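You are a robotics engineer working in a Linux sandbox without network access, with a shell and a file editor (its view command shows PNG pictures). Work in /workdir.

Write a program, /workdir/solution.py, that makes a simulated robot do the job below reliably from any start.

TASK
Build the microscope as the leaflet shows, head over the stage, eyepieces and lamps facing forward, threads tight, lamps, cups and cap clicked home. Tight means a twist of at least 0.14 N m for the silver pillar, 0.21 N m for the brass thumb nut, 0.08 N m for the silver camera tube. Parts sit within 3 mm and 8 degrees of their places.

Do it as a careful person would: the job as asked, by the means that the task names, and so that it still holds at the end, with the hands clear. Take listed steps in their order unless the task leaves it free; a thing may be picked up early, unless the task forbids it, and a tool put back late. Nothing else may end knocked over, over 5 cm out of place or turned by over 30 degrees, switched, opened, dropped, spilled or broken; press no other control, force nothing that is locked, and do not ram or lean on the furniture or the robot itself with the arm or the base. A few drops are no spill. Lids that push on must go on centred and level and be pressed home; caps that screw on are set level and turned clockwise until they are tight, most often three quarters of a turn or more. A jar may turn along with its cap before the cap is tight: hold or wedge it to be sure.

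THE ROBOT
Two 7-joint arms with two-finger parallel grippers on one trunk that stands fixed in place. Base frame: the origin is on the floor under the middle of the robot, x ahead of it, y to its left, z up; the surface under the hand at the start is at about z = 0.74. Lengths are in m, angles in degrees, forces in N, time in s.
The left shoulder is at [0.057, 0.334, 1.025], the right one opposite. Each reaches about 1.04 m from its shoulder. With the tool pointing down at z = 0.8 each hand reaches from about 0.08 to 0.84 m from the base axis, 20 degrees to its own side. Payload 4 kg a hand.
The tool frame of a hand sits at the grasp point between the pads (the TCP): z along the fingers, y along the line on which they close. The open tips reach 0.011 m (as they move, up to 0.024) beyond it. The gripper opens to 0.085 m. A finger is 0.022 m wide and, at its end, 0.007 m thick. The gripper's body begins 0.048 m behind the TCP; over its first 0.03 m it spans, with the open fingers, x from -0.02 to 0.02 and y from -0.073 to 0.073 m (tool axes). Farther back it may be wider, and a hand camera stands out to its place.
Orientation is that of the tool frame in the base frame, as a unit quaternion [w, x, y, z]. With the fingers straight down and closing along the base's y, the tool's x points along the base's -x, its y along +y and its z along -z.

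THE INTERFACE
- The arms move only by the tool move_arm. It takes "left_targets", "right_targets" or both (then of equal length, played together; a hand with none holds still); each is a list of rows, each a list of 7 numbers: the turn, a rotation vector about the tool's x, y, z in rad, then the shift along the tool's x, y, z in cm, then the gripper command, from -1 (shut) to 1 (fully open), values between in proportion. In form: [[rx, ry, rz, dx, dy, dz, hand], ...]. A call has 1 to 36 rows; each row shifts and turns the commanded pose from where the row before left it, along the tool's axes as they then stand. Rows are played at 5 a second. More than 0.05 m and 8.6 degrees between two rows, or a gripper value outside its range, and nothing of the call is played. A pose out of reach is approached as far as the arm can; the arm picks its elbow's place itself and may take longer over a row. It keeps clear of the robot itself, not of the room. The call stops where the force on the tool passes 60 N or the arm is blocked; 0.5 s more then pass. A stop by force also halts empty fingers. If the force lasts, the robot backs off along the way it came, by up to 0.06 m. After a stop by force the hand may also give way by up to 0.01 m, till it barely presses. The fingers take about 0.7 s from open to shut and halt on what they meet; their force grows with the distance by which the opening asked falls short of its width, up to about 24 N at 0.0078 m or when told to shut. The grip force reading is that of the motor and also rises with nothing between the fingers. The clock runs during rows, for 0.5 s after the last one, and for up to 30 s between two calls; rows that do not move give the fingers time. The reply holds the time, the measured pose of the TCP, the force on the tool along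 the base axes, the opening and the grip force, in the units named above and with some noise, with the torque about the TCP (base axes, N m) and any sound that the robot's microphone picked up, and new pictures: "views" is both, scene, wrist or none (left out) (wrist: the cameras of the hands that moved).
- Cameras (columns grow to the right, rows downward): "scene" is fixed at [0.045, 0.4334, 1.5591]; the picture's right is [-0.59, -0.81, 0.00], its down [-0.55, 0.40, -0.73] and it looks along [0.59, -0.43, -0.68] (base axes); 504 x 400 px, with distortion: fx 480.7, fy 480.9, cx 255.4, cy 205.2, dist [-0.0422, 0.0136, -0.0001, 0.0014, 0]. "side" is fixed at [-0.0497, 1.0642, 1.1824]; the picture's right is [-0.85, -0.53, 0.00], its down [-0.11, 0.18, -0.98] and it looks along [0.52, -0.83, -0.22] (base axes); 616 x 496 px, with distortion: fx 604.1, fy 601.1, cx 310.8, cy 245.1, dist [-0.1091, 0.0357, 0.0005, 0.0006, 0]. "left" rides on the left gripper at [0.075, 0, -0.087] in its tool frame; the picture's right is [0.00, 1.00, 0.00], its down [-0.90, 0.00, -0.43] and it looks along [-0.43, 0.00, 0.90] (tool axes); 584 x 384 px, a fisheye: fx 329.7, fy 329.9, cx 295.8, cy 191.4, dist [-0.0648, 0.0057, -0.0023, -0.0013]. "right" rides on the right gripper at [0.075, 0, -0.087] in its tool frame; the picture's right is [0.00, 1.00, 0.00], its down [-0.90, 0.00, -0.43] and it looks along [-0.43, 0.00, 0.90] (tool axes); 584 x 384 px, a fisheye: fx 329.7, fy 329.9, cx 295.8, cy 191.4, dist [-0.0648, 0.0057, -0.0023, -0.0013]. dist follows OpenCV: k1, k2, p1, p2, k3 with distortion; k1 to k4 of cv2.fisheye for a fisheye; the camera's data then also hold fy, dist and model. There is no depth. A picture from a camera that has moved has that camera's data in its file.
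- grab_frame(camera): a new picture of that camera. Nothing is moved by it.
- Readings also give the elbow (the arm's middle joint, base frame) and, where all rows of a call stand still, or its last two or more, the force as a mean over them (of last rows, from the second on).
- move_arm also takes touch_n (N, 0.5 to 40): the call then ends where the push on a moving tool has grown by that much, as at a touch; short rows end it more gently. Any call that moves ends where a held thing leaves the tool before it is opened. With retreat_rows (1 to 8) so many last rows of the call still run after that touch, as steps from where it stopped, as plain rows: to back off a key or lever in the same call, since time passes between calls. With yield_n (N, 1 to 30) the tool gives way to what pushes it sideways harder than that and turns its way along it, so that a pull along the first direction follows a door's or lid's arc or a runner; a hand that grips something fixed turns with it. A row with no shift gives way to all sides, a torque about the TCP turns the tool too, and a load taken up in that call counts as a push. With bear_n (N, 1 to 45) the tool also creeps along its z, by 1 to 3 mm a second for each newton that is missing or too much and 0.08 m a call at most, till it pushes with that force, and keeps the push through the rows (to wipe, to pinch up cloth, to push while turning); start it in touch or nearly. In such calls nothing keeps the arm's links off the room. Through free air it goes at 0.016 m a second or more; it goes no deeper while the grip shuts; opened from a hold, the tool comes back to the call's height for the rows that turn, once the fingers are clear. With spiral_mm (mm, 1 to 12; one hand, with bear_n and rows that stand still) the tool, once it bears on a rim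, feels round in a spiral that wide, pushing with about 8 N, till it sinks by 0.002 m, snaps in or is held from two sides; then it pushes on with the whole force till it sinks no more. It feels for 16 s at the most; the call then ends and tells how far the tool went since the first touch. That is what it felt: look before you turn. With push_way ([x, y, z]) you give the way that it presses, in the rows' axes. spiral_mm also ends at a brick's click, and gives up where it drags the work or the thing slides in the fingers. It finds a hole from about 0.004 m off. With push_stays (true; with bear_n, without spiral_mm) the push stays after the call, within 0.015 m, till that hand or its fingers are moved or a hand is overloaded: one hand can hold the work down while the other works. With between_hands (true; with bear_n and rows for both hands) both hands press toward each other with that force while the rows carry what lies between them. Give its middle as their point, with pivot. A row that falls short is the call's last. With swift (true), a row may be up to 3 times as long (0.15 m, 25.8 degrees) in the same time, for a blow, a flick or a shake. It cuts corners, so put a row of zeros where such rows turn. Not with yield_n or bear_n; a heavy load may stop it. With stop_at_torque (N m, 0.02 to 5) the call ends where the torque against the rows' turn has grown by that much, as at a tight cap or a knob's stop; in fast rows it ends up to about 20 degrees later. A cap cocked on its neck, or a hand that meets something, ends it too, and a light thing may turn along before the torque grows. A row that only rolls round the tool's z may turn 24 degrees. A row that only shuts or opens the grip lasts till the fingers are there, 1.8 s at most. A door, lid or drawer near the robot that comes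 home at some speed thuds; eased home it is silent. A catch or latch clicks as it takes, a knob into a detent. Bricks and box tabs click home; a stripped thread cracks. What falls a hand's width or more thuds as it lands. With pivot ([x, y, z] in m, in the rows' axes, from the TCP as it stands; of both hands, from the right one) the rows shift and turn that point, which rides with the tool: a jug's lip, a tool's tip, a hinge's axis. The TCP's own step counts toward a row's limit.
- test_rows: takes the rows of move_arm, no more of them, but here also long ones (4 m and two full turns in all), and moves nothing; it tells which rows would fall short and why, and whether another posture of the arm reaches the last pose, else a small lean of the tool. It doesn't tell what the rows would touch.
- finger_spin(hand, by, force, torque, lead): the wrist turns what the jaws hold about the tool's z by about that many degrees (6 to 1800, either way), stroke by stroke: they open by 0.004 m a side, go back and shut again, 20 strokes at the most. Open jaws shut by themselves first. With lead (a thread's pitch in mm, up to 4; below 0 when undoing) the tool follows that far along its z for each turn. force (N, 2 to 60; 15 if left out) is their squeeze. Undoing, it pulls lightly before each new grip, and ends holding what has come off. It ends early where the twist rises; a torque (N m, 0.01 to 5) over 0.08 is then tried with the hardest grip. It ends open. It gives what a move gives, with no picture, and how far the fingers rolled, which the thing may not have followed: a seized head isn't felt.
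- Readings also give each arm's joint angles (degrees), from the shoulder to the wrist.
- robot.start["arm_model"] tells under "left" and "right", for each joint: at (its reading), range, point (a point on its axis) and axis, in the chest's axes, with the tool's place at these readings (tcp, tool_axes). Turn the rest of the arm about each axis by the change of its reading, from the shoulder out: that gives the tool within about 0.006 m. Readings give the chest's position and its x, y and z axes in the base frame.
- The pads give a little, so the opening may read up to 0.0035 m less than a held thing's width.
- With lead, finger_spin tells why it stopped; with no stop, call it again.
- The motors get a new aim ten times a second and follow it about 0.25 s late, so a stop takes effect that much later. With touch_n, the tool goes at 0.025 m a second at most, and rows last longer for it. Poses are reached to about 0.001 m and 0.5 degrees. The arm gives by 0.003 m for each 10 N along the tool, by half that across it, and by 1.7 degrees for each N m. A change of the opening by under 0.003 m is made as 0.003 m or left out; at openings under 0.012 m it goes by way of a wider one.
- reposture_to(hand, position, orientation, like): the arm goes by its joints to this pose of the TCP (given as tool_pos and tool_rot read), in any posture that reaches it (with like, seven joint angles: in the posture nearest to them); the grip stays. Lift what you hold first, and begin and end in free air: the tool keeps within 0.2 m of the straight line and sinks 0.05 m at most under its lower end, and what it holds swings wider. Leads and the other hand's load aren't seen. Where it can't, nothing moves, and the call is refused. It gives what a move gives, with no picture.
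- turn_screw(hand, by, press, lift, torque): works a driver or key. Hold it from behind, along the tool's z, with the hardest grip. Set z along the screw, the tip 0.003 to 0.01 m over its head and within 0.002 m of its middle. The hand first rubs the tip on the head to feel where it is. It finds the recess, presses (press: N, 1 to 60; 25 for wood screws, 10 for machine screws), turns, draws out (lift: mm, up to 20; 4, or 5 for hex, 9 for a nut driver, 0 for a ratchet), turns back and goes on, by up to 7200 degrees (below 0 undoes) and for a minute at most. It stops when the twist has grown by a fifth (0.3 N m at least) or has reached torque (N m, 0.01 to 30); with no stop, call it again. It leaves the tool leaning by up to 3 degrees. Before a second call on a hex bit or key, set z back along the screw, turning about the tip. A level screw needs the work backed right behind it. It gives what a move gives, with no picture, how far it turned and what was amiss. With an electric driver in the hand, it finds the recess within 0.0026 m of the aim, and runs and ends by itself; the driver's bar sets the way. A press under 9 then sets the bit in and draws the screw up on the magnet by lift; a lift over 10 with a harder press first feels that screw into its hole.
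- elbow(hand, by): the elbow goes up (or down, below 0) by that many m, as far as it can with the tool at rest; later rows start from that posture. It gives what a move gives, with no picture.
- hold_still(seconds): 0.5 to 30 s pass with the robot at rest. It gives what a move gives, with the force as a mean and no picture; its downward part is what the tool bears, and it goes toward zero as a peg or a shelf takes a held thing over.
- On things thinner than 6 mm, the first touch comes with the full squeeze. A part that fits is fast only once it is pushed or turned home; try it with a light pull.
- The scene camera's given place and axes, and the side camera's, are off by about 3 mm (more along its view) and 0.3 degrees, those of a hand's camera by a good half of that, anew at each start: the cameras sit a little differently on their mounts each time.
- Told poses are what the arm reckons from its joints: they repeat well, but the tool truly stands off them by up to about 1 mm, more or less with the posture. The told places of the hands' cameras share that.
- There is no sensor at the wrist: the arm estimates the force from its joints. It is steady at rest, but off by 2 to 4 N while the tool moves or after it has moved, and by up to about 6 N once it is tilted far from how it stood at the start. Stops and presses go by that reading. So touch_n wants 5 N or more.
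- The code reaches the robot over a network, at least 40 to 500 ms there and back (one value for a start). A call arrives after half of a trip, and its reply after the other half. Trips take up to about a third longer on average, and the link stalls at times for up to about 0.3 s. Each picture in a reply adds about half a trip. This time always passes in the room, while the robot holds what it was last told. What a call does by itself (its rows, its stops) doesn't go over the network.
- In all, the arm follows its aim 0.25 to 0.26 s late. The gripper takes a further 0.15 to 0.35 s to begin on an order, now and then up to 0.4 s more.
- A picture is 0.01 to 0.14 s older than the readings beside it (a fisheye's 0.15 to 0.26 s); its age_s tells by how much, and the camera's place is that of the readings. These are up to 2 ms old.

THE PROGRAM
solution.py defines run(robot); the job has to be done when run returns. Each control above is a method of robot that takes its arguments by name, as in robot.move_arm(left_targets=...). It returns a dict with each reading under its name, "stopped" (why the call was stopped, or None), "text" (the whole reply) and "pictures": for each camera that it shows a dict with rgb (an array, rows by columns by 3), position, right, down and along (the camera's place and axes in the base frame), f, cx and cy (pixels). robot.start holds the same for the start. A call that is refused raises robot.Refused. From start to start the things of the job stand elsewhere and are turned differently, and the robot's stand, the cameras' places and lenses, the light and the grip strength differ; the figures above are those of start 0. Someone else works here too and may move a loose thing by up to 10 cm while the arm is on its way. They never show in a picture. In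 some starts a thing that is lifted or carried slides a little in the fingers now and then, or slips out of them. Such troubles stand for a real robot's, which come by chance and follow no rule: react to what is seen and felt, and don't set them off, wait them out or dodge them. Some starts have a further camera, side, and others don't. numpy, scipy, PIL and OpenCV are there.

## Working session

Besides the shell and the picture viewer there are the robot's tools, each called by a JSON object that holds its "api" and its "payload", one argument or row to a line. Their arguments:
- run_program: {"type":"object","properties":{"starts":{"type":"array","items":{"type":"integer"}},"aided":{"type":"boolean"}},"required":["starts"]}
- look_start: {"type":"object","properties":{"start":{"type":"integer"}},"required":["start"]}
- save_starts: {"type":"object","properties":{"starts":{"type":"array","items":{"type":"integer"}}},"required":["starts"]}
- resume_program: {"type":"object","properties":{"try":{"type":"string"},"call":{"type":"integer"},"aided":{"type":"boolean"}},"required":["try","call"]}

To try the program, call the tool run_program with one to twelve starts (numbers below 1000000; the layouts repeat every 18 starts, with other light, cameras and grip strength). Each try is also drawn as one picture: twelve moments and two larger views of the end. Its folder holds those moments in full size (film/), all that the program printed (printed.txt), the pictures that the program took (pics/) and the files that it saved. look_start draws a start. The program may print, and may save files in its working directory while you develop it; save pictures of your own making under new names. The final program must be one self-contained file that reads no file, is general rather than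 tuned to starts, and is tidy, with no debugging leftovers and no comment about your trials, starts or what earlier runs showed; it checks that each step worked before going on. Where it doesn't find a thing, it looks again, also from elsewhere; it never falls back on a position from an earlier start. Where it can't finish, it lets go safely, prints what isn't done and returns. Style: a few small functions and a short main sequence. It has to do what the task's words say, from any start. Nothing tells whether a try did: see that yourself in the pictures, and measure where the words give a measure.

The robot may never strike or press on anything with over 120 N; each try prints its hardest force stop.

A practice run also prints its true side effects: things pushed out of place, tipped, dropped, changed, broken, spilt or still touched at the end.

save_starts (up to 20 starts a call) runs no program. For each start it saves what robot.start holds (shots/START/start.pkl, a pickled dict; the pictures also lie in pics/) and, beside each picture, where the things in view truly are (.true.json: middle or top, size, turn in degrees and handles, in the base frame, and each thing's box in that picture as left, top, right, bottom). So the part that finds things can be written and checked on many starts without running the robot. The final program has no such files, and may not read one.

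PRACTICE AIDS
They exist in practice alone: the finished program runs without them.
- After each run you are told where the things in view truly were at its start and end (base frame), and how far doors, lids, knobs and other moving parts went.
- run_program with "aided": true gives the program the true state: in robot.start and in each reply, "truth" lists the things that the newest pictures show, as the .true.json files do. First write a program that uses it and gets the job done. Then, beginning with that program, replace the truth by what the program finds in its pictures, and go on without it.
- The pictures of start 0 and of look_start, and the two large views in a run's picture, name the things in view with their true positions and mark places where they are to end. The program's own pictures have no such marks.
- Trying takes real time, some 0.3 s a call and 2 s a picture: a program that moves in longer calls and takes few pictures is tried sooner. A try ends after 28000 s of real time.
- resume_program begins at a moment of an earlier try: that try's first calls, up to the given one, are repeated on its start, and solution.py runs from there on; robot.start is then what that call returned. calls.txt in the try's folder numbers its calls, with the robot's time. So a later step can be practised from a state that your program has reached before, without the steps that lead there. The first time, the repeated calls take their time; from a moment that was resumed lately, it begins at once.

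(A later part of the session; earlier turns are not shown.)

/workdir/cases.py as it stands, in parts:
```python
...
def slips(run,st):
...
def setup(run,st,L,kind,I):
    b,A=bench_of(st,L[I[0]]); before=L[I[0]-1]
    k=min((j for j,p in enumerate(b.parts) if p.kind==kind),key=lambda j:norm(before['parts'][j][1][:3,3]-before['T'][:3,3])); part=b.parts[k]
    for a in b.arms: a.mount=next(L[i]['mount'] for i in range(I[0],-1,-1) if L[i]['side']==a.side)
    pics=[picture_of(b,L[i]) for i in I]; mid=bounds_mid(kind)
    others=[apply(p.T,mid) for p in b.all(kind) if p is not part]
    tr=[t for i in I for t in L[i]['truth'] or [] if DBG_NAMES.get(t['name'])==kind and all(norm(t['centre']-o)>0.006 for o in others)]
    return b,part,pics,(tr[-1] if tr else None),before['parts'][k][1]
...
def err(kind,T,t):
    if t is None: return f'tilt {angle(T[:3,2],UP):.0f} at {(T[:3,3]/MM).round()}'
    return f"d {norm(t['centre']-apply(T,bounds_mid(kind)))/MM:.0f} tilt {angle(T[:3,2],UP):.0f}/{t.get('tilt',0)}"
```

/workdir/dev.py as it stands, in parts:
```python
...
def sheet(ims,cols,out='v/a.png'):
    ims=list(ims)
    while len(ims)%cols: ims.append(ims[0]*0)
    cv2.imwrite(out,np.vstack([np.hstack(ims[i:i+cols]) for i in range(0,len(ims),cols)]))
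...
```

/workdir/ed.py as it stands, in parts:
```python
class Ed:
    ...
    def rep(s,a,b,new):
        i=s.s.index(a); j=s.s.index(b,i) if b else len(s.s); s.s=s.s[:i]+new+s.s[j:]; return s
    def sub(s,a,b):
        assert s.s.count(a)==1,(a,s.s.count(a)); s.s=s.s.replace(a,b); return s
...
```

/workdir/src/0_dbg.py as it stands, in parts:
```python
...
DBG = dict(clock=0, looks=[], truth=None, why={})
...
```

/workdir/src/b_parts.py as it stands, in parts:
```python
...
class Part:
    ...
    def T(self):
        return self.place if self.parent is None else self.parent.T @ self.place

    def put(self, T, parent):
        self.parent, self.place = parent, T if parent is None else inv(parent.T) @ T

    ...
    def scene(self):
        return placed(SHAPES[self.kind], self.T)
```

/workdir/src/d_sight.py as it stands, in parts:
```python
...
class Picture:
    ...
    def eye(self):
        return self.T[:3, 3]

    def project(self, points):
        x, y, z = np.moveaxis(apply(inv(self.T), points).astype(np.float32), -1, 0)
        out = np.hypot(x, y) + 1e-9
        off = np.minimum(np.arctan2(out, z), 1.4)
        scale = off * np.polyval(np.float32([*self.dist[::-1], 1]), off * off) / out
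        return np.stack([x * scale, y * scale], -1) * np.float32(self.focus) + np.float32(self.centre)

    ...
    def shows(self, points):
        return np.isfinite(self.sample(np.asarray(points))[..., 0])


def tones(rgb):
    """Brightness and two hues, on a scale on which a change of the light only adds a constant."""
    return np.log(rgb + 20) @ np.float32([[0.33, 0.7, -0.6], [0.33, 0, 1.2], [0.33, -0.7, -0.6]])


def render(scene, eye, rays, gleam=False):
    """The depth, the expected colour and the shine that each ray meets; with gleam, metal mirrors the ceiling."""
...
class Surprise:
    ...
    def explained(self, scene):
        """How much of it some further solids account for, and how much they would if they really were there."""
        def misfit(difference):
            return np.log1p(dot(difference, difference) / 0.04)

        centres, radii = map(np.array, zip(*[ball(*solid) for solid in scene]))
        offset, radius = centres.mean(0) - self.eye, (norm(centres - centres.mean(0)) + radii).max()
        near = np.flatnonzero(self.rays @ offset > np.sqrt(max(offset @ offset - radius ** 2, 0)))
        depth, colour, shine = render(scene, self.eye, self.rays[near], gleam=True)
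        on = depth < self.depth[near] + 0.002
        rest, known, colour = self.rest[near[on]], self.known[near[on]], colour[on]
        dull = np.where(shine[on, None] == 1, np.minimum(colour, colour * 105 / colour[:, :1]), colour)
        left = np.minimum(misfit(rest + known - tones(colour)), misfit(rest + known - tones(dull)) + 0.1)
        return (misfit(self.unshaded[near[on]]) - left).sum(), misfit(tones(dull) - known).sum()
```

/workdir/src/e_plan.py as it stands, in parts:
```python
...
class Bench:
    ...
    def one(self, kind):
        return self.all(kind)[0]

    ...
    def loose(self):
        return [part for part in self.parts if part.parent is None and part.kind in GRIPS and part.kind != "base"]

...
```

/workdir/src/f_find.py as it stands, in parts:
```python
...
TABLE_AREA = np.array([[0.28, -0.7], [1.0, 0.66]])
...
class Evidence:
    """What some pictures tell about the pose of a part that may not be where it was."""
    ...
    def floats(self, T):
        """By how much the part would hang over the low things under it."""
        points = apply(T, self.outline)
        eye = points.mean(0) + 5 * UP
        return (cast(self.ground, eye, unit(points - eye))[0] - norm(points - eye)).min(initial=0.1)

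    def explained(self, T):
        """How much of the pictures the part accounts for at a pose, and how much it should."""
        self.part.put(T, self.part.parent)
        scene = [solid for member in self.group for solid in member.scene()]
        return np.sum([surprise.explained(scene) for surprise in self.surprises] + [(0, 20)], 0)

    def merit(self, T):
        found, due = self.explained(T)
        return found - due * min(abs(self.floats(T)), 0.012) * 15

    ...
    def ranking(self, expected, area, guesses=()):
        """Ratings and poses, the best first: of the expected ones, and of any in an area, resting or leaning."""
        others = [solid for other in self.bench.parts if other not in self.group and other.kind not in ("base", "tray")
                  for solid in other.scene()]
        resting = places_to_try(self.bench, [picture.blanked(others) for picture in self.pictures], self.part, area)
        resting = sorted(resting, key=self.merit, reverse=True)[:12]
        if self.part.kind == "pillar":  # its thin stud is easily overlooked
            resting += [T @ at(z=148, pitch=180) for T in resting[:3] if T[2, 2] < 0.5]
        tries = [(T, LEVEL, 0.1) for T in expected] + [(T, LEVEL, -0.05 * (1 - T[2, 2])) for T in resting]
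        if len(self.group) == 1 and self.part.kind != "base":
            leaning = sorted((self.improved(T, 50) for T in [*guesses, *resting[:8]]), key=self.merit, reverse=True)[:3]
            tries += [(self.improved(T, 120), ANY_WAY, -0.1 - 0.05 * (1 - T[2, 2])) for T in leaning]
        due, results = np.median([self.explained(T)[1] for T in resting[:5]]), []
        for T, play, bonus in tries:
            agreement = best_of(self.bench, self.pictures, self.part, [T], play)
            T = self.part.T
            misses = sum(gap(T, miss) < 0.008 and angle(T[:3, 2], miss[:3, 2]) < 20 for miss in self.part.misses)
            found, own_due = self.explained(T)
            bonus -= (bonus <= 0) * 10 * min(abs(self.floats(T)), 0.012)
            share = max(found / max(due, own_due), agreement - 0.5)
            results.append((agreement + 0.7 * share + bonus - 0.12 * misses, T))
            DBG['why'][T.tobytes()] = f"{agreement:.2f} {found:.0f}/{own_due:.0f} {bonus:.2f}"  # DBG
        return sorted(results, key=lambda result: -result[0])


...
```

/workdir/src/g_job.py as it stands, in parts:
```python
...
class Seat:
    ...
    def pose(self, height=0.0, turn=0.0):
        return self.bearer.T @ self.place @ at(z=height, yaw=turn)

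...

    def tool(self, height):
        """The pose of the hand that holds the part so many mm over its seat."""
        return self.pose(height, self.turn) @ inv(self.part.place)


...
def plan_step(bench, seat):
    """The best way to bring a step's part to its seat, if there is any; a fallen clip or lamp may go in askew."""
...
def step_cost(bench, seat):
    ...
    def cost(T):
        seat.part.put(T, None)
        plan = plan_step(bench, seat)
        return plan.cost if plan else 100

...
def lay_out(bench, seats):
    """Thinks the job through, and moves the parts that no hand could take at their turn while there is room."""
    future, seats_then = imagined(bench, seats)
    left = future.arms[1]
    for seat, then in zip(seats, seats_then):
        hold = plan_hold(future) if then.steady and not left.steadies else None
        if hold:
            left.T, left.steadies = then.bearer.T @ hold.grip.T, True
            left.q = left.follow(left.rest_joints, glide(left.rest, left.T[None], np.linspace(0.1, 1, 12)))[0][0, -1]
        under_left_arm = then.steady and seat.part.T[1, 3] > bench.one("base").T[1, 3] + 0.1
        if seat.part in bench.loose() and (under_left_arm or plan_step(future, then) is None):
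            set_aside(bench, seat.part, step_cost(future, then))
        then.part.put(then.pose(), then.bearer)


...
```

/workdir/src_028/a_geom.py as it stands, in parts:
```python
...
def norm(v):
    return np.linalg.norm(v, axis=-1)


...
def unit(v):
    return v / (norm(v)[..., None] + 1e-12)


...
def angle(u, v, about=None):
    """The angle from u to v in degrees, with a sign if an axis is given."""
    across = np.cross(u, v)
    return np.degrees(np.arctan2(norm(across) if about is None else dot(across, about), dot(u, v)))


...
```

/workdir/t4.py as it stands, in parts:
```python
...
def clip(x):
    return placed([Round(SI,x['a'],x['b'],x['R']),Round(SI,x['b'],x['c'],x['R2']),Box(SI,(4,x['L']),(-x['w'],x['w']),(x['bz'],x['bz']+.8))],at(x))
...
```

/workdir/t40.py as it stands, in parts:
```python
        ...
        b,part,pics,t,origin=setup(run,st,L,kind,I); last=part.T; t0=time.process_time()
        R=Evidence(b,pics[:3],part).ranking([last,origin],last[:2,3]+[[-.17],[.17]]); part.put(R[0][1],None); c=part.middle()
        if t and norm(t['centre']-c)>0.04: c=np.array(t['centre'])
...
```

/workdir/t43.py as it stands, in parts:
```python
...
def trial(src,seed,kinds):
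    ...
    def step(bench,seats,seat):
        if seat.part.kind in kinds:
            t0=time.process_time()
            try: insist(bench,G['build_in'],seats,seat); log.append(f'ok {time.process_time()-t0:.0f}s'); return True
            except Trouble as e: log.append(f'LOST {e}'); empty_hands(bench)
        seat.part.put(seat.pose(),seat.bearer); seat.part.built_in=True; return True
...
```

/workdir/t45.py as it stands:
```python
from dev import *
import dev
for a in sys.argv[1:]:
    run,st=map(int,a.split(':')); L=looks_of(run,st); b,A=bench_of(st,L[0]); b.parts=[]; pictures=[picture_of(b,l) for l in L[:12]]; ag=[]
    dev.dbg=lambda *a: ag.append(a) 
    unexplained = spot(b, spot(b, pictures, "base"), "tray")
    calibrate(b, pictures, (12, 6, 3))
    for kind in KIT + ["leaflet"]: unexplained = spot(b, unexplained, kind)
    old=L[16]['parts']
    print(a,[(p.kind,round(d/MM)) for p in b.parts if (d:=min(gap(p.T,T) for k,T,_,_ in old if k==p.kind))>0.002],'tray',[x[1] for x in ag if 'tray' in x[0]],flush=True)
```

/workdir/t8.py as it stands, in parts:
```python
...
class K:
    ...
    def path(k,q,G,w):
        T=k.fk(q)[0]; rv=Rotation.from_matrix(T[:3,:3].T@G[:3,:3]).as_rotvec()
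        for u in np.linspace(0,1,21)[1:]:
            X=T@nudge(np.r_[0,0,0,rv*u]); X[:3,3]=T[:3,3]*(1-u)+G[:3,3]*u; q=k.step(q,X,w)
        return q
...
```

```bash
cd /workdir && export OMP_NUM_THREADS=1 OPENBLAS_NUM_THREADS=1; (V=1 python3 fake.py 25:101 > v/o1.txt 2>&1 &) ; time python3 t45.py 28:119 28:120 28:121 28:122 28:123 28:124 28:125 28:126; sleep 100; grep -n -A30 'set aside' v/o1.txt | cut -c1-200 | head -20; grep -n -A40 'STEP tube' v/o1.txt | cut -c1-200
```

```text
28:119 [('base', 2), ('tray', 3), ('plate', 3), ('ring', 3), ('washer', 3), ('clip', 3), ('clip', 3), ('lamp', 3), ('lamp', 3), ('head', 2), ('focus arm', 2), ('foot', 3), ('pillar', 3), ('sleeve', 3), ('camera', 3), ('nut', 3), ('eyepiece', 3), ('eyepiece', 3), ('cup', 3), ('cup', 3), ('tube', 2), ('cap', 3)] tray [array([0.72, 0.19, 0.16])]
28:120 [('tube', 3)] tray [array([0.71, 0.13, 0.09])]
5:set aside tube
6-plan tube right cost 2.9 tilt 30 z [ 0.13  0.48 -0.87] x [0.22 0.84 0.5 ]
7-grasp w 29.0 of 29.0 F [0 0 0]
8-to [480. 220. 740.] tilt 0
9-way r risk 1.11 legs [3, 17, 18, 4] hand 21/21@0/30 link 30/30@0/30 strain 0.1
10-STEP plate (wall 20 cpu 20)
11-plan plate right cost 0.9 tilt 0 z [-0. -0. -1.] x [ 0.98  0.21 -0.  ]
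12-grasp w 58.0 of 58.0 F [0 0 0]
13-short -3.0 0.0 0.0 -3.0 | 0.0 -0.0 -0.0
14-seated 0.0 0.0 0.0 | 0.0 0.0 90.0
15-STEP clip (wall 21 cpu 20)
16-plan clip right cost 0.6 tilt 0 z [-0. -0. -1.] x [ 0.74  0.67 -0.  ]
17-grasp w 12.8 of 12.8 F [0 0 0]
18-short -3.0 0.0 0.0 -3.0 | -0.0 0.0 0.0
19-seated 0.0 0.0 0.0 | -0.0 0.0 -0.0
20-STEP clip (wall 21 cpu 21)
21-plan clip right cost 0.7 tilt 0 z [-0. -0. -1.] x [ 0.54  0.84 -0.  ]
22-grasp w 12.8 of 12.8 F [0 0 0]
23-short -3.0 0.0 0.0 -3.0 | 0.0 -0.0 -0.0
24-seated -0.0 0.0 0.0 | -0.0 0.0 -0.0
104:STEP tube (wall 47 cpu 46)
105-plan head left cost 2.3 tilt 75 z [ 0.   -0.97 -0.26] x [-0.    0.26 -0.97]
106-grasp w 56.0 of 56.0 F [0 0 0]
107-steady 0.0 0.0 0.0 | 0.0 -0.0 0.0
108-plan tube right cost 1.9 tilt 30 z [ 0.5  -0.   -0.87] x [-0.87  0.   -0.5 ]
109-way r risk 1.71 legs [2, 3, 25, 1] hand 30/19@22/30 link 30/3@30/10 strain 0.1
110-grasp w 29.0 of 29.0 F [0 0 0]
111-way r risk 3.25 legs [4, 23, 17, 2] hand 13/5@12/27 link 23/-20@9/30 strain 0.1
112-TROUBLE the right arm finds no free way
113-way r risk 3.00 legs [1, 15, 12, 1] hand 25/5@8/30 link 21/-15@6/30 strain 0.1
114:STEP tube (wall 71 cpu 70)
115-plan head left cost 2.3 tilt 75 z [ 0.   -0.97 -0.26] x [-0.    0.26 -0.97]
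116-grasp w 56.0 of 56.0 F [0 0 0]
117-steady 0.0 0.0 0.0 | 0.0 -0.0 0.0
118-plan tube right cost 2.0 tilt 30 z [ 0.5  -0.   -0.87] x [-0.87  0.   -0.5 ]
119-way r risk 2.51 legs [2, 15, 12, 1] hand 30/14@21/25 link 30/-5@24/19 strain 0.1
120-grasp w 29.0 of 29.0 F [0 0 0]
121-way r risk 3.15 legs [4, 23, 13, 2] hand 13/5@12/27 link 23/-18@9/30 strain 0.1
122-TROUBLE the right arm finds no free way
123-way r risk 2.97 legs [1, 15, 12, 1] hand 25/5@8/30 link 27/-12@6/30 strain 0.1
124:STEP tube (wall 93 cpu 92)
125-plan head left cost 2.3 tilt 75 z [ 0.   -0.97 -0.26] x [-0.    0.26 -0.97]
126-grasp w 56.0 of 56.0 F [0 0 0]
127-steady 0.0 0.0 0.0 | 0.0 -0.0 0.0
128-plan tube right cost 2.1 tilt 30 z [ 0.5  -0.   -0.87] x [-0.87  0.   -0.5 ]
129-way r risk 2.30 legs [2, 15, 12, 1] hand 30/14@21/25 link 30/-1@24/21 strain 0.1
130-grasp w 29.0 of 29.0 F [0 0 0]
131-way r risk 3.04 legs [4, 23, 21, 2] hand 13/5@12/27 link 23/-16@9/30 strain 0.1
132-TROUBLE the right arm finds no free way
133-way r risk 2.97 legs [1, 15, 12, 1] hand 25/5@8/30 link 30/-9@6/30 strain 0.1
134:STEP tube (wall 110 cpu 109)
135-plan head left cost 2.3 tilt 75 z [ 0.   -0.97 -0.26] x [-0.    0.26 -0.97]
136-grasp w 56.0 of 56.0 F [0 0 0]
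137-steady 0.0 0.0 0.0 | 0.0 -0.0 0.0
138-plan tube right cost 2.2 tilt 30 z [ 0.5  -0.   -0.87] x [-0.87  0.   -0.5 ]
139-way r risk 2.14 legs [2, 15, 12, 1] hand 30/14@21/25 link 30/3@24/22 strain 0.1
140-grasp w 29.0 of 29.0 F [0 0 0]
141-way r risk 3.44 legs [4, 23, 21, 2] hand 13/5@12/27 link 23/-24@9/30 strain 0.1
142-TROUBLE the right arm finds no free way
143-way r risk 3.27 legs [1, 15, 12, 1] hand 25/5@8/30 link 12/-20@6/30 strain 0.1
144:STEP tube (wall 135 cpu 134)
145-plan head left cost 2.3 tilt 75 z [ 0.   -0.97 -0.26] x [-0.    0.26 -0.97]
146-grasp w 56.0 of 56.0 F [0 0 0]
147-steady 0.0 0.0 0.0 | 0.0 -0.0 0.0
148-plan tube right cost 2.2 tilt 30 z [ 0.5  -0.   -0.87] x [-0.87  0.   -0.5 ]
149-way r risk 2.85 legs [2, 15, 12, 1] hand 30/14@21/25 link 30/-12@24/16 strain 0.1
150-grasp w 29.0 of 29.0 F [0 0 0]
151-way r risk 3.33 legs [4, 23, 17, 2] hand 13/5@12/27 link 23/-22@9/30 strain 0.1
152-TROUBLE the right arm finds no free way
153-way r risk 3.12 legs [1, 15, 12, 1] hand 25/5@8/30 link 17/-17@6/30 strain 0.1
154:STEP tube (wall 153 cpu 152)
155-plan head left cost 2.3 tilt 75 z [ 0.   -0.97 -0.26] x [-0.    0.26 -0.97]
156-grasp w 56.0 of 56.0 F [0 0 0]
157-steady 0.0 0.0 0.0 | 0.0 -0.0 0.0
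158-plan tube right cost 3.2 tilt 30 z [ 0.5  -0.   -0.87] x [-0.87  0.   -0.5 ]
159-way r risk 2.66 legs [2, 15, 12, 1] hand 30/14@21/25 link 30/-8@24/17 strain 0.1
160-grasp w 29.0 of 29.0 F [0 0 0]
161-way r risk 3.24 legs [4, 23, 13, 2] hand 13/5@12/27 link 23/-20@4/30 strain 0.4
162-TROUBLE the right arm finds no free way
163-way r risk 2.97 legs [1, 15, 12, 1] hand 25/5@8/30 link 23/-14@6/30 strain 0.1
164:STEP tube (wall 170 cpu 169)
165-plan head left cost 2.3 tilt 75 z [ 0.   -0.97 -0.26] x [-0.    0.26 -0.97]
166-grasp w 56.0 of 56.0 F [0 0 0]
167-steady 0.0 0.0 0.0 | 0.0 -0.0 0.0
168-plan tube right cost 3.3 tilt 60 z [ 0.61  0.61 -0.5 ] x [0.35 0.35 0.87]
169-way r risk 2.20 legs [3, 3, 15, 2] hand 30/19@18/30 link 30/1@21/25 strain 1.0
170-grasp w 29.0 of 29.0 F [0 0 0]
171-way r risk 2.12 legs [2, 15, 17, 2] hand 6/6@0/27 link 30/14@2/30 strain 2.1
172-short -3.0 0.0 0.0 -3.0 | -0.0 -0.0 0.0
173-seated 0.0 -0.0 3.8 | 0.0 0.0 120.0
174-plan tube right cost 0.3 tilt 0 z [-0. -0. -1.] x [ 1.  0. -0.]
175-! r torque asked
176-spin 720  z 1010.6
177-! r torque asked
178-spin 720  z 1010.6
179-! r torque asked
180-spin 720  z 1010.6
181-! r torque asked
182-spin 0  z 1010.6
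183-STEP camera (wall 186 cpu 185)
184-plan camera right cost 1.3 tilt 45 z [ 0.68  0.18 -0.71] x [0.68 0.18 0.71]
185-grasp w 43.6 of 43.6 F [0 0 0]
186-short -3.0 0.0 -0.0 -3.0 | 0.0 0.0 0.0Traceback (most recent call last):
  File "/workdir/t45.py", line 4, in <module>
    run,st=map(int,a.split(':')); L=looks_of(run,st); b,A=bench_of(st,L[0]); b.parts=[]; pictures=[picture_of(b,l) for l in L[:12]]; ag=[]
                                    ~~~~~~~~^^^^^^^^
  File "/workdir/dev.py", line 50, in looks_of
    d=f'/workdir/runs/{run:03d}_start{st}'; L=pickle.load(open(d+'/looks.pkl','rb'))
                                                          ~~~~^^^^^^^^^^^^^^^^^^^^^
FileNotFoundError: [Errno 2] No such file or directory: '/workdir/runs/028_start121/looks.pkl'

real	1m31.790s
user	1m30.735s
sys	0m0.259s
```

```bash
cd /workdir && python3 - <<'E'
from ed import Ed
with Ed('g_job.py') as e:
    e.sub('''    def tool(self, height):''','''    def under_left_arm(self):
        """Whether the part stands where the left arm will be in the way of fetching it."""
        return self.steady and self.part.T[1, 3] > self.bearer.T[1, 3] + 0.1

    def tool(self, height):''')
    e.sub("return plan.cost if plan else 100","return plan.cost + 10 * seat.under_left_arm() if plan else 100")
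    e.sub('''        under_left_arm = then.steady and seat.part.T[1, 3] > bench.one("base").T[1, 3] + 0.1
        if seat.part in bench.loose() and (under_left_arm or plan_step(future, then) is None):''','''        if seat.part in bench.loose() and (then.under_left_arm() or plan_step(future, then) is None):''')
E
export OMP_NUM_THREADS=1 OPENBLAS_NUM_THREADS=1; (V=1 python3 fake.py 25:101 > v/o1.txt 2>&1 &) ; time python3 t45.py 28:122 28:123 28:124 28:126 28:127 28:128;  grep -n -A4 'set aside' v/o1.txt | cut -c1-200 | head -20; tail -1 v/o1.txt | cut -c1-600; cat ed.py; ls runs | tail -12
```

```text
28:122 [] tray [array([0.64, 0.15, 0.14])]
28:123 [('tube', 2), ('leaflet', 4)] tray [array([0.69, 0.12, 0.11])]
28:124 [('clip', 2), ('clip', 2), ('lamp', 2), ('sleeve', 2), ('cup', 2), ('tube', 2)] tray [array([0.68, 0.14, 0.09])]
== 25:101 clock 2111 calls 779 cpu 201 | : set aside tube | tube: way r risk 3.25 legs [4, 23, 17, 2] hand 13/5@12/27 link 23/-20@9/30 strain 0.1 | tube: TROUBLE the right arm finds no free way | tube: way r risk 3.00 legs [1, 15, 12, 1] hand 25/5@8/30 link 21/-15@6/30 strain 0.1 | tube: way r risk 2.51 legs [2, 15, 12, 1] hand 30/14@21/25 link 30/-5@24/19 strain 0.1 | tube: way r risk 3.15 legs [4, 23, 13, 2] hand 13/5@12/27 link 23/-18@9/30 strain 0.1 | tube: way r risk 2.97 legs [1, 15, 12, 1] hand 25/5@8/30 link 27/-12@6/30 strain 0.1 | tube: way r risk 2.30 legs [2, 15, 12, 1] hand 30/14@
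class Ed:
    def __init__(s,name): s.p='/workdir/src/'+name; s.s=open(s.p).read()
    def rep(s,a,b,new):
        i=s.s.index(a); j=s.s.index(b,i) if b else len(s.s); s.s=s.s[:i]+new+s.s[j:]; return s
    def sub(s,a,b):
        assert s.s.count(a)==1,(a,s.s.count(a)); s.s=s.s.replace(a,b); return s
    def __enter__(s): return s
    def __exit__(s,e,*a):
        if e is None: open(s.p,'w').write(s.s)
027_start117
027_start118
028_start119
028_start120
028_start121
028_start122
028_start123
028_start124
028_start125
028_start126
028_start127
028_start128Traceback (most recent call last):
  File "/workdir/t45.py", line 4, in <module>
    run,st=map(int,a.split(':')); L=looks_of(run,st); b,A=bench_of(st,L[0]); b.parts=[]; pictures=[picture_of(b,l) for l in L[:12]]; ag=[]
                                    ~~~~~~~~^^^^^^^^
  File "/workdir/dev.py", line 50, in looks_of
    d=f'/workdir/runs/{run:03d}_start{st}'; L=pickle.load(open(d+'/looks.pkl','rb'))
                                                          ~~~~^^^^^^^^^^^^^^^^^^^^^
FileNotFoundError: [Errno 2] No such file or directory: '/workdir/runs/028_start126/looks.pkl'

real	1m58.934s
user	1m57.302s
sys	0m0.458s
grep: v/o1.txt: binary file matches
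```

```bash
cd /workdir && sleep 20; pgrep -a python; grep -a -n -A4 'set aside' v/o1.txt | cut -c1-200 | head -20; grep -a '^==' v/o1.txt | cut -c1-300; for s in 121 125 126; do echo == $s; tail -4 runs/028_start$s/log.txt | cut -c1-200; tail -3 runs/028_start$s/printed.txt | cut -c1-300; ls runs/028_start$s; done
```

```text
5:set aside tube
6-plan tube right cost 1.8 tilt 30 z [ 0.13  0.48 -0.87] x [0.22 0.84 0.5 ]
7-grasp w 29.0 of 29.0 F [0 0 0]
8-to [ 480. -220.  740.] tilt 0
9-way r risk 1.11 legs [3, 17, 15, 4] hand 21/21@0/30 link 30/30@0/30 strain 0.2
--
153:== 25:101 clock 1705 calls 543 cpu 76 | : set aside tube | The microscope is built.
154-
155-seated 0.0 -0.0 0.0 | 0.0 0.0 90.0
156-STEP eyepiece (wall 188 cpu 187)
157-plan eyepiece right cost 1.0 tilt 15 z [-0.07  0.25 -0.97] x [-0.25  0.93  0.26]
--
183:== 25:101 clock 2111 calls 779 cpu 201 | : set aside tube | tube: way r risk 3.25 legs [4, 23, 17, 2] hand 13/5@12/27 link 23/-20@9/30 strain 0.1 | tube: TROUBLE the right arm finds no free way | 
== 25:101 clock 1705 calls 543 cpu 76 | : set aside tube | The microscope is built.
== 25:101 clock 2111 calls 779 cpu 201 | : set aside tube | tube: way r risk 3.25 legs [4, 23, 17, 2] hand 13/5@12/27 link 23/-20@9/30 strain 0.1 | tube: TROUBLE the right arm finds no free way | tube: way r risk 3.00 legs [1, 15, 12, 1] hand 25/5@8/30 link 21/-15@6/30 strain 0.1 | tube: way r risk 
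== 121
768    TRUTH[66] clip loose [-20  25 -15  84 114]
768    TRUTH[66] clip loose [1 0 0 0 0]
772    TRUTH[67] clip loose [-20  25 -15  84 114]
772    TRUTH[67] clip loose [1 0 0 0 0]
calls.txt
film
film.png
log.txt
pics
printed.txt
solution.py
== 125
618    TRUTH[53] clip loose [-24  53 -16  84 -15]
618    TRUTH[53] clip loose [ 0  0 -1  0  1]
621    TRUTH[54] clip loose [-24  53 -16  84 -15]
621    TRUTH[54] clip loose [ 0  0 -1  0  1]
calls.txt
film
film.png
log.txt
pics
printed.txt
solution.py
== 126
403    TRUTH[32] clip loose [0 0 0 0 0]
408    TRUTH[33] clip loose [-20  44  -5  39   6]
408    TRUTH[33] clip loose [0 0 0 0 0]
408    found[33] clip 0.16 [622. -64. 748.] tilt 62 (0.25 55/222 -0.25)
calls.txt
film
film.png
log.txt
pics
printed.txt
solution.py
```

```bash
cd /workdir && export OMP_NUM_THREADS=1 OPENBLAS_NUM_THREADS=1; cat > t46.py <<'E'
from cases import *
import resource
run,st=28,123; L,S=slips(run,st)
kind,I=next(s for s in S if s[0]=='clip')
b,part,pics,t,origin=setup(run,st,L,kind,I); print(len(pics),t, resource.getrusage(0).ru_maxrss/1e3)
pics=pics[:24]
t0=time.process_time()
toppled=[origin@pose(pitch=p) for p in (20,40)]
R=Evidence(b,pics,part).ranking([part.T,origin],np.maximum(TABLE_AREA,[.28,b.wall]),toppled)
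print(time.process_time()-t0,resource.getrusage(0).ru_maxrss/1e3,[(round(r,2),err(kind,T,t),DBG['why'][T.tobytes()]) for r,T in R[:4]])
E
python3 t46.py; grep -n 'clip\|TROUBLE\|DROP' runs/028_start123/log.txt | grep -v TRUTH | head -40 | cut -c1-170
```

```text
22 {'name': 'stage clip', 'centre': [0.726, -0.083, 0.763], 'size': [0.013, 0.052, 0.035], 'yaw': -83.0, 'tilt': 40, 'foot_top_z': [0.733, 0.794]} 190.276
298.093524323 336.916 [(np.float64(0.58), 'd 1 tilt 41/40', '0.55 131/528 -0.14'), (np.float64(0.58), 'd 1 tilt 41/40', '0.54 132/528 -0.14'), (np.float64(0.38), 'd 347 tilt 84/40', '0.29 36/161 -0.04'), (np.float64(0.37), 'd 739 tilt 147/40', '0.40 17/53 -0.09')]
41:241 DROP tube after rows 7
43:247 TROUBLE a part slipped out of the left hand
72:594 STEP clip (wall 802 cpu 148)
73:594   plan clip right cost 0.9 tilt 15 z [ 0.22  0.14 -0.97] x [0.82 0.52 0.26]
74:600    sight[45] clip 0.61 0.54 : 0.6 -0.0 0.0 | 0.0 0.0 -0.2
75:602    sight[46] clip 0.57 0.42 : 0.7 0.1 0.0 | 0.0 0.0 -0.4
77:612 DROP clip after rows 4
78:616 TROUBLE a part slipped out of the right hand
79:630 find_again clip [ 0.75 -0.08  0.74] (wall 822 cpu 150)
81:651    guess[49] clip 0.32 [629.  81. 775.] tilt 23 (0.37 -4/68 -0.00)
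88:702    found[52] clip 0.22 [672.  97. 745.] tilt 84 (0.35 10/184 -0.16)
89:702    guess[52] clip 0.32 [629.  81. 775.] tilt 23 (0.37 -4/68 -0.00)
96:734    found[55] clip 0.26 [672. 113. 745.] tilt 84 (0.41 5/187 -0.16)
97:792    guess[67] clip 0.68 [ 487. -549.  745.] tilt 84 (0.32 66/113 -0.04)
100:811    found[68] clip 0.68 [ 521. -536.  762.] tilt 147 (0.38 65/115 -0.09)
101:811 STEP clip (wall 1995 cpu 797)
102:811 set aside clip
103:811   plan clip right cost 104.9 tilt 150 z [-0.03 -0.04 -1.  ] x [ 0.6   0.8  -0.05]
105:848 TROUBLE the right arm was held up: stopped in row 5 (right hand): the force on the tool passed its limit at 60 N (the readings are from after the stop); the comma
106:861 STEP clip (wall 2044 cpu 819)
107:861 set aside clip
108:861 TROUBLE no hand can take the clip where it is
109:870 STEP clip (wall 2050 cpu 820)
110:870 set aside clip
111:870 TROUBLE no hand can take the clip where it is
112:879 STEP clip (wall 2057 cpu 820)
113:879 set aside clip
114:879 TROUBLE no hand can take the clip where it is
115:889 STEP clip (wall 2063 cpu 821)
116:889 set aside clip
117:889 TROUBLE no hand can take the clip where it is
118:898 STEP clip (wall 2070 cpu 822)
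119:898 set aside clip
120:898 TROUBLE no hand can take the clip where it is
121:906 STEP clip (wall 2075 cpu 822)
122:906 set aside clip
123:906 TROUBLE no hand can take the clip where it is
124:906 LOST clip
125:914 STEP clip (wall 2079 cpu 822)
126:914   plan clip right cost 1.4 tilt 15 z [ 0.23 -0.12 -0.97] x [ 0.86 -0.44  0.26]
```

```bash
cd /workdir && export OMP_NUM_THREADS=1 OPENBLAS_NUM_THREADS=1; cat > t47.py <<'E'
from cases import *
import os
for d in sorted(glob.glob('runs/02[2-8]_start*')):
    run,st=int(d[5:8]),int(d.split('start')[1])
    if not os.path.exists(d+'/looks.pkl'): continue
    try: L,S=slips(run,st)
    except Exception as e: print(d,'x',str(e)[:40]); continue
    if S: print(run,st,[(k,I[0],len(I)) for k,I in S])
E
python3 t47.py; cat sh.py
```

```text
25 104 [('focus arm', 74, 6), ('head', 104, 6)]
26 105 [('washer', 81, 9)]
26 107 [('nut', 81, 9)]
27 109 [('tube', 31, 9), ('cap', 45, 8), ('lamp', 140, 18)]
27 111 [('tube', 21, 20), ('cup', 50, 7), ('focus arm', 80, 9), ('pillar', 94, 23), ('camera', 126, 9), ('nut', 193, 8), ('lamp', 206, 6)]
27 114 [('head', 22, 9)]
27 116 [('ring', 19, 6), ('clip', 28, 6), ('tube', 37, 9), ('camera', 56, 9), ('eyepiece', 70, 5), ('pillar', 78, 29), ('focus arm', 134, 9), ('lamp', 148, 5), ('head', 156, 9)]
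27 118 [('lamp', 68, 9), ('lamp', 112, 9)]
28 119 [('plate', 24, 8), ('plate', 33, 8), ('ring', 92, 8), ('eyepiece', 143, 8), ('eyepiece', 157, 7)]
28 120 [('cap', 83, 8), ('cup', 130, 8)]
28 122 [('plate', 24, 8)]
28 123 [('tube', 24, 16), ('clip', 47, 22), ('ring', 94, 8), ('washer', 110, 8), ('eyepiece', 153, 8), ('cup', 181, 8), ('cup', 233, 8)]
28 124 [('tube', 24, 6)]
28 127 [('ring', 63, 8), ('washer', 79, 8)]
28 128 [('focus arm', 84, 8), ('nut', 129, 8)]
# sh.py RUN:START:LOOK:KIND[:radius_px[:n]] ... crops with the believed overlay
from dev import *
ims=[]; cache={}
for a in sys.argv[1:]:
    w=a.split(':'); run,st,i=map(int,w[:3]); kind=w[3]
    if (run,st) not in cache: cache[run,st]=looks_of(run,st)
    L=cache[run,st]; b,A=bench_of(st,L[i]); p=picture_of(b,L[i])
    part=b.all(kind)[int(w[5])] if len(w)>5 else min(b.all(kind),key=lambda q:norm(q.T[:3,3]-A.T[:3,3])); c=part.middle()
    r=float(w[4]) if len(w)>4 else 60
    if r<0:
        t=min((t for t in L[i]['truth'] if DBG_NAMES.get(t['name'])==kind),key=lambda t:norm(t['centre']-c)+(t.get('tilt',0)<5)); c=np.array(t['centre']); r=-r
    im=cv2.resize(overlay(p,[part],b.scene([part]),k=3,crop=(c,r),raw=p.raw),(280,280),interpolation=cv2.INTER_AREA); cv2.putText(im,f'{st} {kind} {i}',(3,14),0,.5,(0,255,255)); ims.append(im)
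sheet(ims,min(len(ims),4))
```

```bash
cd /workdir && export OMP_NUM_THREADS=1 OPENBLAS_NUM_THREADS=1; cat > t48.py <<'E'
from cases import *
ims=[]
for run,st in ((28,123),(27,116)):
    L,S=slips(run,st); kind,I=next(s for s in S if s[0]=='clip')
    b,part,pics,t,origin=setup(run,st,L,kind,I); last=part.T; t0=time.process_time()
    toppled=[origin@pose(pitch=p) for p in (20,40)]
    R=Evidence(b,pics[:3],part).ranking([last,origin],last[:2,3]+[[-.17],[.17]],toppled)
    print(st,f'{time.process_time()-t0:.0f}s',[(round(float(r),2),err(kind,T,t),DBG['why'][T.tobytes()]) for r,T in R[:4]])
    part.put(R[0][1],None); c=np.array(t['centre'])
    P=sorted([p for p in pics if p.shows([c])[0]],key=lambda p:norm(p.eye-c)+angle(c-p.eye,p.T[:3,2])/300)[:3]
    for p in P:
        E=Evidence(b,[p],part); print('  ',round(norm(p.eye-c),3),E.explained(R[0][1]).round(0))
        u,v=p.project(c[None])[0].astype(int); r=48
        uu,vv=np.meshgrid(np.arange(u-r,u+r),np.arange(v-r,v+r)); g=np.stack([uu,vv],-1).reshape(-1,1,2).astype(float)
        flat=cv2.fisheye.undistortPoints((g-p.centre)/p.focus,np.eye(3),p.dist); rays=unit(np.c_[flat[:,0],np.ones(len(flat))])@p.T[:3,:3].T
        col=render(b.scene(),p.eye,rays,True)[1].reshape(2*r,2*r,3)
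        raw=cv2.copyMakeBorder(p.raw,r,r,r,r,0)[v:v+2*r,u:u+2*r]
        ims.append(cv2.resize(np.vstack([raw,np.nan_to_num(col).clip(0,255).astype(np.uint8)])[:,:,::-1],None,fx=2,fy=2))
sheet(ims,6)
E
python3 t48.py
```

```text
123 21s [(0.53, 'd 2 tilt 40/40', '0.51 60/256 -0.14'), (0.52, 'd 2 tilt 41/40', '0.48 61/254 -0.13'), (0.22, 'd 171 tilt 23/40', '0.29 -7/71 -0.00'), (0.22, 'd 8 tilt 0/40', '0.25 -45/250 0.10')]
   0.269 [ 28. 101.]
   0.272 [18. 95.]
   0.273 [14. 99.]
116 25s [(0.49, 'd 27 tilt 84/39', '0.42 26/76 -0.16'), (0.49, 'd 17 tilt 23/39', '0.38 36/105 -0.12'), (0.48, 'd 5 tilt 44/39', '0.51 34/208 -0.15'), (0.38, 'd 21 tilt 84/39', '0.36 25/93 -0.16')]
   0.208 [12. 51.]
   0.206 [-6. 54.]
   0.206 [-6. 52.]
```

View /workdir/v/a.png

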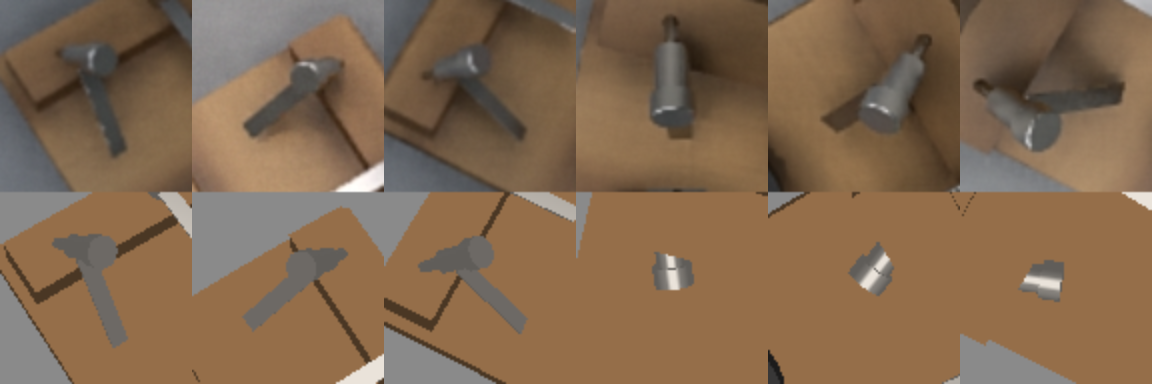

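```bash
cd /workdir && export OMP_NUM_THREADS=1 OPENBLAS_NUM_THREADS=1; cat > t49.py <<'E'
from cases import *
# what steel looks like against its background, at true-ish poses
for run,st,kind in ((28,123,'clip'),(28,123,'tube'),(28,124,'tube'),(28,127,'washer'),(27,109,'tube')):
    L,S=slips(run,st); kind,I=next(s for s in S if s[0]==kind)
    b,part,pics,t,origin=setup(run,st,L,kind,I); last=part.T
    toppled=[origin@pose(pitch=p) for p in (20,40)]*(kind=='clip')
    R=Evidence(b,pics[:3],part).ranking([last,origin],last[:2,3]+[[-.17],[.17]],toppled); part.put(R[0][1],None)
    print(st,kind,R[0][0],err(kind,R[0][1],t))
    for s in Evidence(b,pics[:3],part).surprises:
        depth,colour,shine=render(part.scene(),s.eye,s.rays,True); on=(depth<s.depth+0.002)&(shine==1)
        if on.sum()>3: print('   n',on.sum(),'known',s.known[on].mean(0),'seen',(s.rest+s.known)[on].mean(0),'sd',(s.rest+s.known)[on].std(0),'model',tones(colour[on]).mean(0))
E
python3 t49.py
```

```text
123 clip 0.5341777860338028 d 2 tilt 40/40
   n 50 known [4.76 0.41 0.05] seen [4.7  0.19 0.02] sd [0.13 0.09 0.01] model [4.75 0.04 0.01]
   n 49 known [4.71 0.41 0.04] seen [4.67 0.15 0.02] sd [0.13 0.07 0.01] model [4.76 0.04 0.01]
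   n 47 known [4.76 0.41 0.05] seen [4.63 0.17 0.03] sd [0.13 0.08 0.01] model [4.75 0.04 0.01]
123 tube 0.9970407126848112 tilt 0 at [828. 354. 740.]
   n 102 known [5.01 0.   0.  ] seen [4.58 0.   0.  ] sd [0.27 0.01 0.01] model [4.63 0.04 0.01]
   n 100 known [5.01 0.   0.  ] seen [4.57 0.   0.  ] sd [0.25 0.01 0.  ] model [4.63 0.04 0.01]
   n 100 known [5.01 0.   0.  ] seen [4.54 0.   0.  ] sd [0.24 0.01 0.01] model [4.61 0.04 0.01]
124 tube 0.8087662703261465 tilt 90 at [873. 268. 754.]
   n 105 known [5.01 0.   0.  ] seen [4.8  0.03 0.01] sd [0.25 0.01 0.01] model [4.86 0.04 0.01]
   n 126 known [5.01 0.   0.  ] seen [4.93 0.03 0.01] sd [0.28 0.02 0.01] model [4.95 0.04 0.01]
   n 101 known [5.01 0.   0.  ] seen [4.88 0.01 0.01] sd [0.42 0.01 0.01] model [4.79 0.04 0.01]
127 washer 1.3560563154303897 d 1 tilt 0/180
   n 72 known [4.77 0.41 0.05] seen [5.49 0.13 0.04] sd [0.08 0.01 0.01] model [5.42 0.05 0.01]
   n 73 known [4.79 0.42 0.05] seen [5.03 0.1  0.02] sd [0.15 0.03 0.  ] model [5.41 0.05 0.01]
   n 73 known [4.77 0.41 0.05] seen [4.84 0.09 0.02] sd [0.12 0.04 0.01] model [5.45 0.05 0.01]
109 tube 0.8344469572458562 tilt 0 at [828. 230. 740.]
   n 42 known [5.01 0.   0.  ] seen [ 4.74  0.01 -0.  ] sd [0.28 0.01 0.  ] model [4.84 0.04 0.01]
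   n 40 known [5.01 0.   0.  ] seen [ 4.76  0.02 -0.  ] sd [0.27 0.01 0.  ] model [4.88 0.04 0.01]
   n 84 known [5.01 0.   0.  ] seen [4.57 0.   0.  ] sd [0.21 0.01 0.  ] model [4.65 0.04 0.01]
```

```bash
cd /workdir && export OMP_NUM_THREADS=1 OPENBLAS_NUM_THREADS=1; python3 - <<'E'
from ed import Ed
with Ed('d_sight.py') as e:
    e.rep('''        rest, known, colour = self.rest[near[on]]''',None,'''        rest, known, colour, shine = self.rest[near[on]], self.known[near[on]], colour[on], shine[on, None]
        dull = np.where(shine == 1, np.minimum(colour, colour * 105 / colour[:, :1]), colour)
        own = 1 - shine * [0, 0.3, 0.3]  # metal takes on some of the hue around it
        bright, dull = (own * (tones(shade) - known) for shade in (colour, dull))
        left = np.minimum(misfit(rest - bright), misfit(rest - dull) + 0.1)
        return (misfit(self.unshaded[near[on]]) - left).sum(), misfit(dull).sum()
''')
with Ed('f_find.py') as e:
    e.sub('''    def explained(self, T):''','''    def misplaced(self, T):
        """How unlikely a pose is, since the part would hang in the air or be sunk into something."""
        return 10 * abs(np.clip(self.floats(T), -0.025, 0.012))

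    def explained(self, T):''')
    e.sub("return found - due * min(abs(self.floats(T)), 0.012) * 15","return found - 1.5 * due * self.misplaced(T)")
    e.sub("bonus -= (bonus <= 0) * 10 * min(abs(self.floats(T)), 0.012)","bonus -= (bonus <= 0) * self.misplaced(T)")
E
python3 t48.py
```

```text
123 29s [(0.71, 'd 1 tilt 41/40', '0.52 90/189 -0.14'), (0.7, 'd 2 tilt 43/40', '0.47 94/189 -0.12'), (0.35, 'd 8 tilt 0/40', '0.25 1/180 0.10'), (0.22, 'd 171 tilt 23/40', '0.29 -6/71 -0.00')]
   0.269 [37. 80.]
   0.272 [26. 71.]
   0.273 [27. 78.]
116 26s [(0.71, 'd 5 tilt 47/39', '0.50 72/143 -0.13'), (0.64, 'd 5 tilt 41/39', '0.51 59/147 -0.14'), (0.64, 'd 17 tilt 23/39', '0.38 47/78 -0.16'), (0.54, 'd 21 tilt 45/39', '0.36 69/159 -0.12')]
   0.208 [20. 87.]
   0.206 [13. 98.]
   0.206 [ 29. 113.]
```

```bash
cd /workdir && export OMP_NUM_THREADS=1 OPENBLAS_NUM_THREADS=1; sed -i 's/last\[:2,3\]+\[\[-.17\],\[.17\]\]); part.put/last[:2,3]+[[-.17],[.17]],[origin@pose(pitch=p) for p in (20,40) if kind in ("clip","lamp")]); part.put/' t40.py; (python3 t46.py > v/o1.txt 2>&1; python3 t40.py 27:116:clip,tube,pillar,lamp,eyepiece,camera 26:105 26:107 >> v/o1.txt 2>&1) & python3 t40.py 28:123:tube,clip,washer,eyepiece 27:109:tube,lamp 27:111:tube,pillar,nut,lamp 27:118 > v/o2.txt 2>&1; wait; cat v/o1.txt v/o2.txt | cut -c1-230
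```

```text
22 {'name': 'stage clip', 'centre': [0.726, -0.083, 0.763], 'size': [0.013, 0.052, 0.035], 'yaw': -83.0, 'tilt': 40, 'foot_top_z': [0.733, 0.794]} 191.776
334.451929794 337.036 [(np.float64(0.76), 'd 1 tilt 41/40', '0.54 197/385 -0.14'), (np.float64(0.72), 'd 1 tilt 39/40', '0.51 192/389 -0.14'), (np.float64(0.36), 'd 739 tilt 147/40', '0.40 18/53 -0.09'), (np.float64(0.36), 'd 347 
116 28 clip | 0.71 d 5 tilt 47/39 || 0.63 d 2 tilt 39/39 (0.50 95/255 -0.14) ; 0.42 d 17 tilt 23/39 (0.32 66/145 -0.16) 36s
116 37 tube | 0.85 tilt 0 at [683. 168. 740.] || 0.90 tilt 0 at [684. 171. 740.] (0.45 1106/1710 -0.00) ; 0.15 tilt 0 at [684. 143. 740.] (0.12 69/1575 -0.00) 11s
116 56 camera | 1.12 d 1 tilt 0/0 || 1.07 d 1 tilt 0/0 (0.50 2516/3788 0.10) ; 0.74 d 4 tilt 7/0 (0.38 2631/3923 -0.11) 17s
116 70 eyepiece | 0.85 d 1 tilt 89/90 || 0.89 d 1 tilt 89/90 (0.63 321/721 -0.05) ; 0.59 d 23 tilt 89/90 (0.48 167/729 -0.05) 13s
116 78 pillar | 0.74 d 3 tilt 90/90 || 0.79 d 2 tilt 90/90 (0.45 488/866 -0.05) ; 0.72 d 9 tilt 90/90 (0.41 456/848 -0.07) 15s
116 148 lamp | 0.91 d 2 tilt 90/92 || 0.72 d 2 tilt 90/92 (0.60 301/856 -0.12) ; 0.50 d 3 tilt 76/92 (0.34 262/853 -0.04) 42s
105 81 washer | 1.78 d 1 tilt 0/0 || 0.99 d 1 tilt 0/0 (0.57 383/627 -0.00) ; 0.42 d 19 tilt 19/0 (0.11 385/624 -0.12) 10s
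107 81 nut | 1.07 d 1 tilt 0/1 || 1.11 d 1 tilt 0/1 (0.63 1269/1852 -0.00) ; 0.85 d 3 tilt 178/1 (0.61 1211/1836 -0.22) 15s
123 24 tube | 1.00 tilt 0 at [828. 354. 740.] || 0.33 tilt 0 at [829. 354. 740.] (0.30 -101/1059 0.10) ; -0.02 tilt 0 at [835. 355. 740.] (0.14 -243/1057 -0.00) 12s
123 47 clip | 0.71 d 1 tilt 41/40 || 0.79 d 1 tilt 39/40 (0.62 62/134 -0.15) ; 0.45 d 23 tilt 16/40 (0.30 52/134 -0.12) 37s
123 110 washer | 1.58 d 1 tilt 0/0 || 1.36 d 1 tilt 0/0 (0.66 450/528 0.10) ; 0.97 d 8 tilt 0/0 (0.46 207/244 -0.08) 9s
123 153 eyepiece | 0.86 d 1 tilt 89/90 || 0.87 d 1 tilt 89/90 (0.60 723/1544 -0.05) ; 0.71 d 23 tilt 89/90 (0.52 509/1503 -0.05) 28s
109 31 tube | 0.84 tilt 0 at [828. 230. 740.] || 0.93 tilt 0 at [831. 229. 740.] (0.49 984/1550 -0.00) ; 0.39 tilt 0 at [837. 227. 740.] (0.13 573/1547 -0.00) 11s
109 140 lamp | 0.82 d 2 tilt 97/97 || 0.69 d 1 tilt 98/97 (0.45 800/1176 -0.16) ; 0.38 d 11 tilt 80/97 (0.15 539/1357 -0.04) 55s
111 21 tube | 0.89 tilt 90 at [693. 361. 754.] || 0.86 tilt 90 at [734. 387. 754.] (0.53 168/307 -0.05) ; 0.82 tilt 90 at [693. 362. 754.] (0.48 171/304 -0.05) 12s
111 94 pillar | 0.71 d 4 tilt 90/94 || 0.32 d 12 tilt 94/94 (0.28 583/1808 -0.17) ; 0.28 d 4 tilt 90/94 (0.31 500/1678 -0.21) 20s
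111 193 nut | 1.26 d 1 tilt 0/1 || 1.00 d 0 tilt 0/1 (0.61 1021/1833 -0.00) ; 0.78 d 2 tilt 174/1 (0.58 1061/1825 -0.21) 18s
111 206 lamp | 1.06 d 1 tilt 90/92 || 0.97 d 2 tilt 90/92 (0.58 896/1438 -0.05) ; 0.65 d 7 tilt 80/92 (0.38 792/1372 -0.12) 49s
118 68 lamp | 0.87 d 2 tilt 57/60 || 0.89 d 1 tilt 60/60 (0.58 1105/1752 -0.13) ; 0.52 d 2 tilt 76/60 (0.33 933/1682 -0.20) 39s
118 112 lamp | 1.12 d 1 tilt 76/76 || 0.97 d 1 tilt 76/76 (0.46 1140/1911 0.10) ; 0.58 d 3 tilt 90/76 (0.28 964/1884 -0.05) 35s
```

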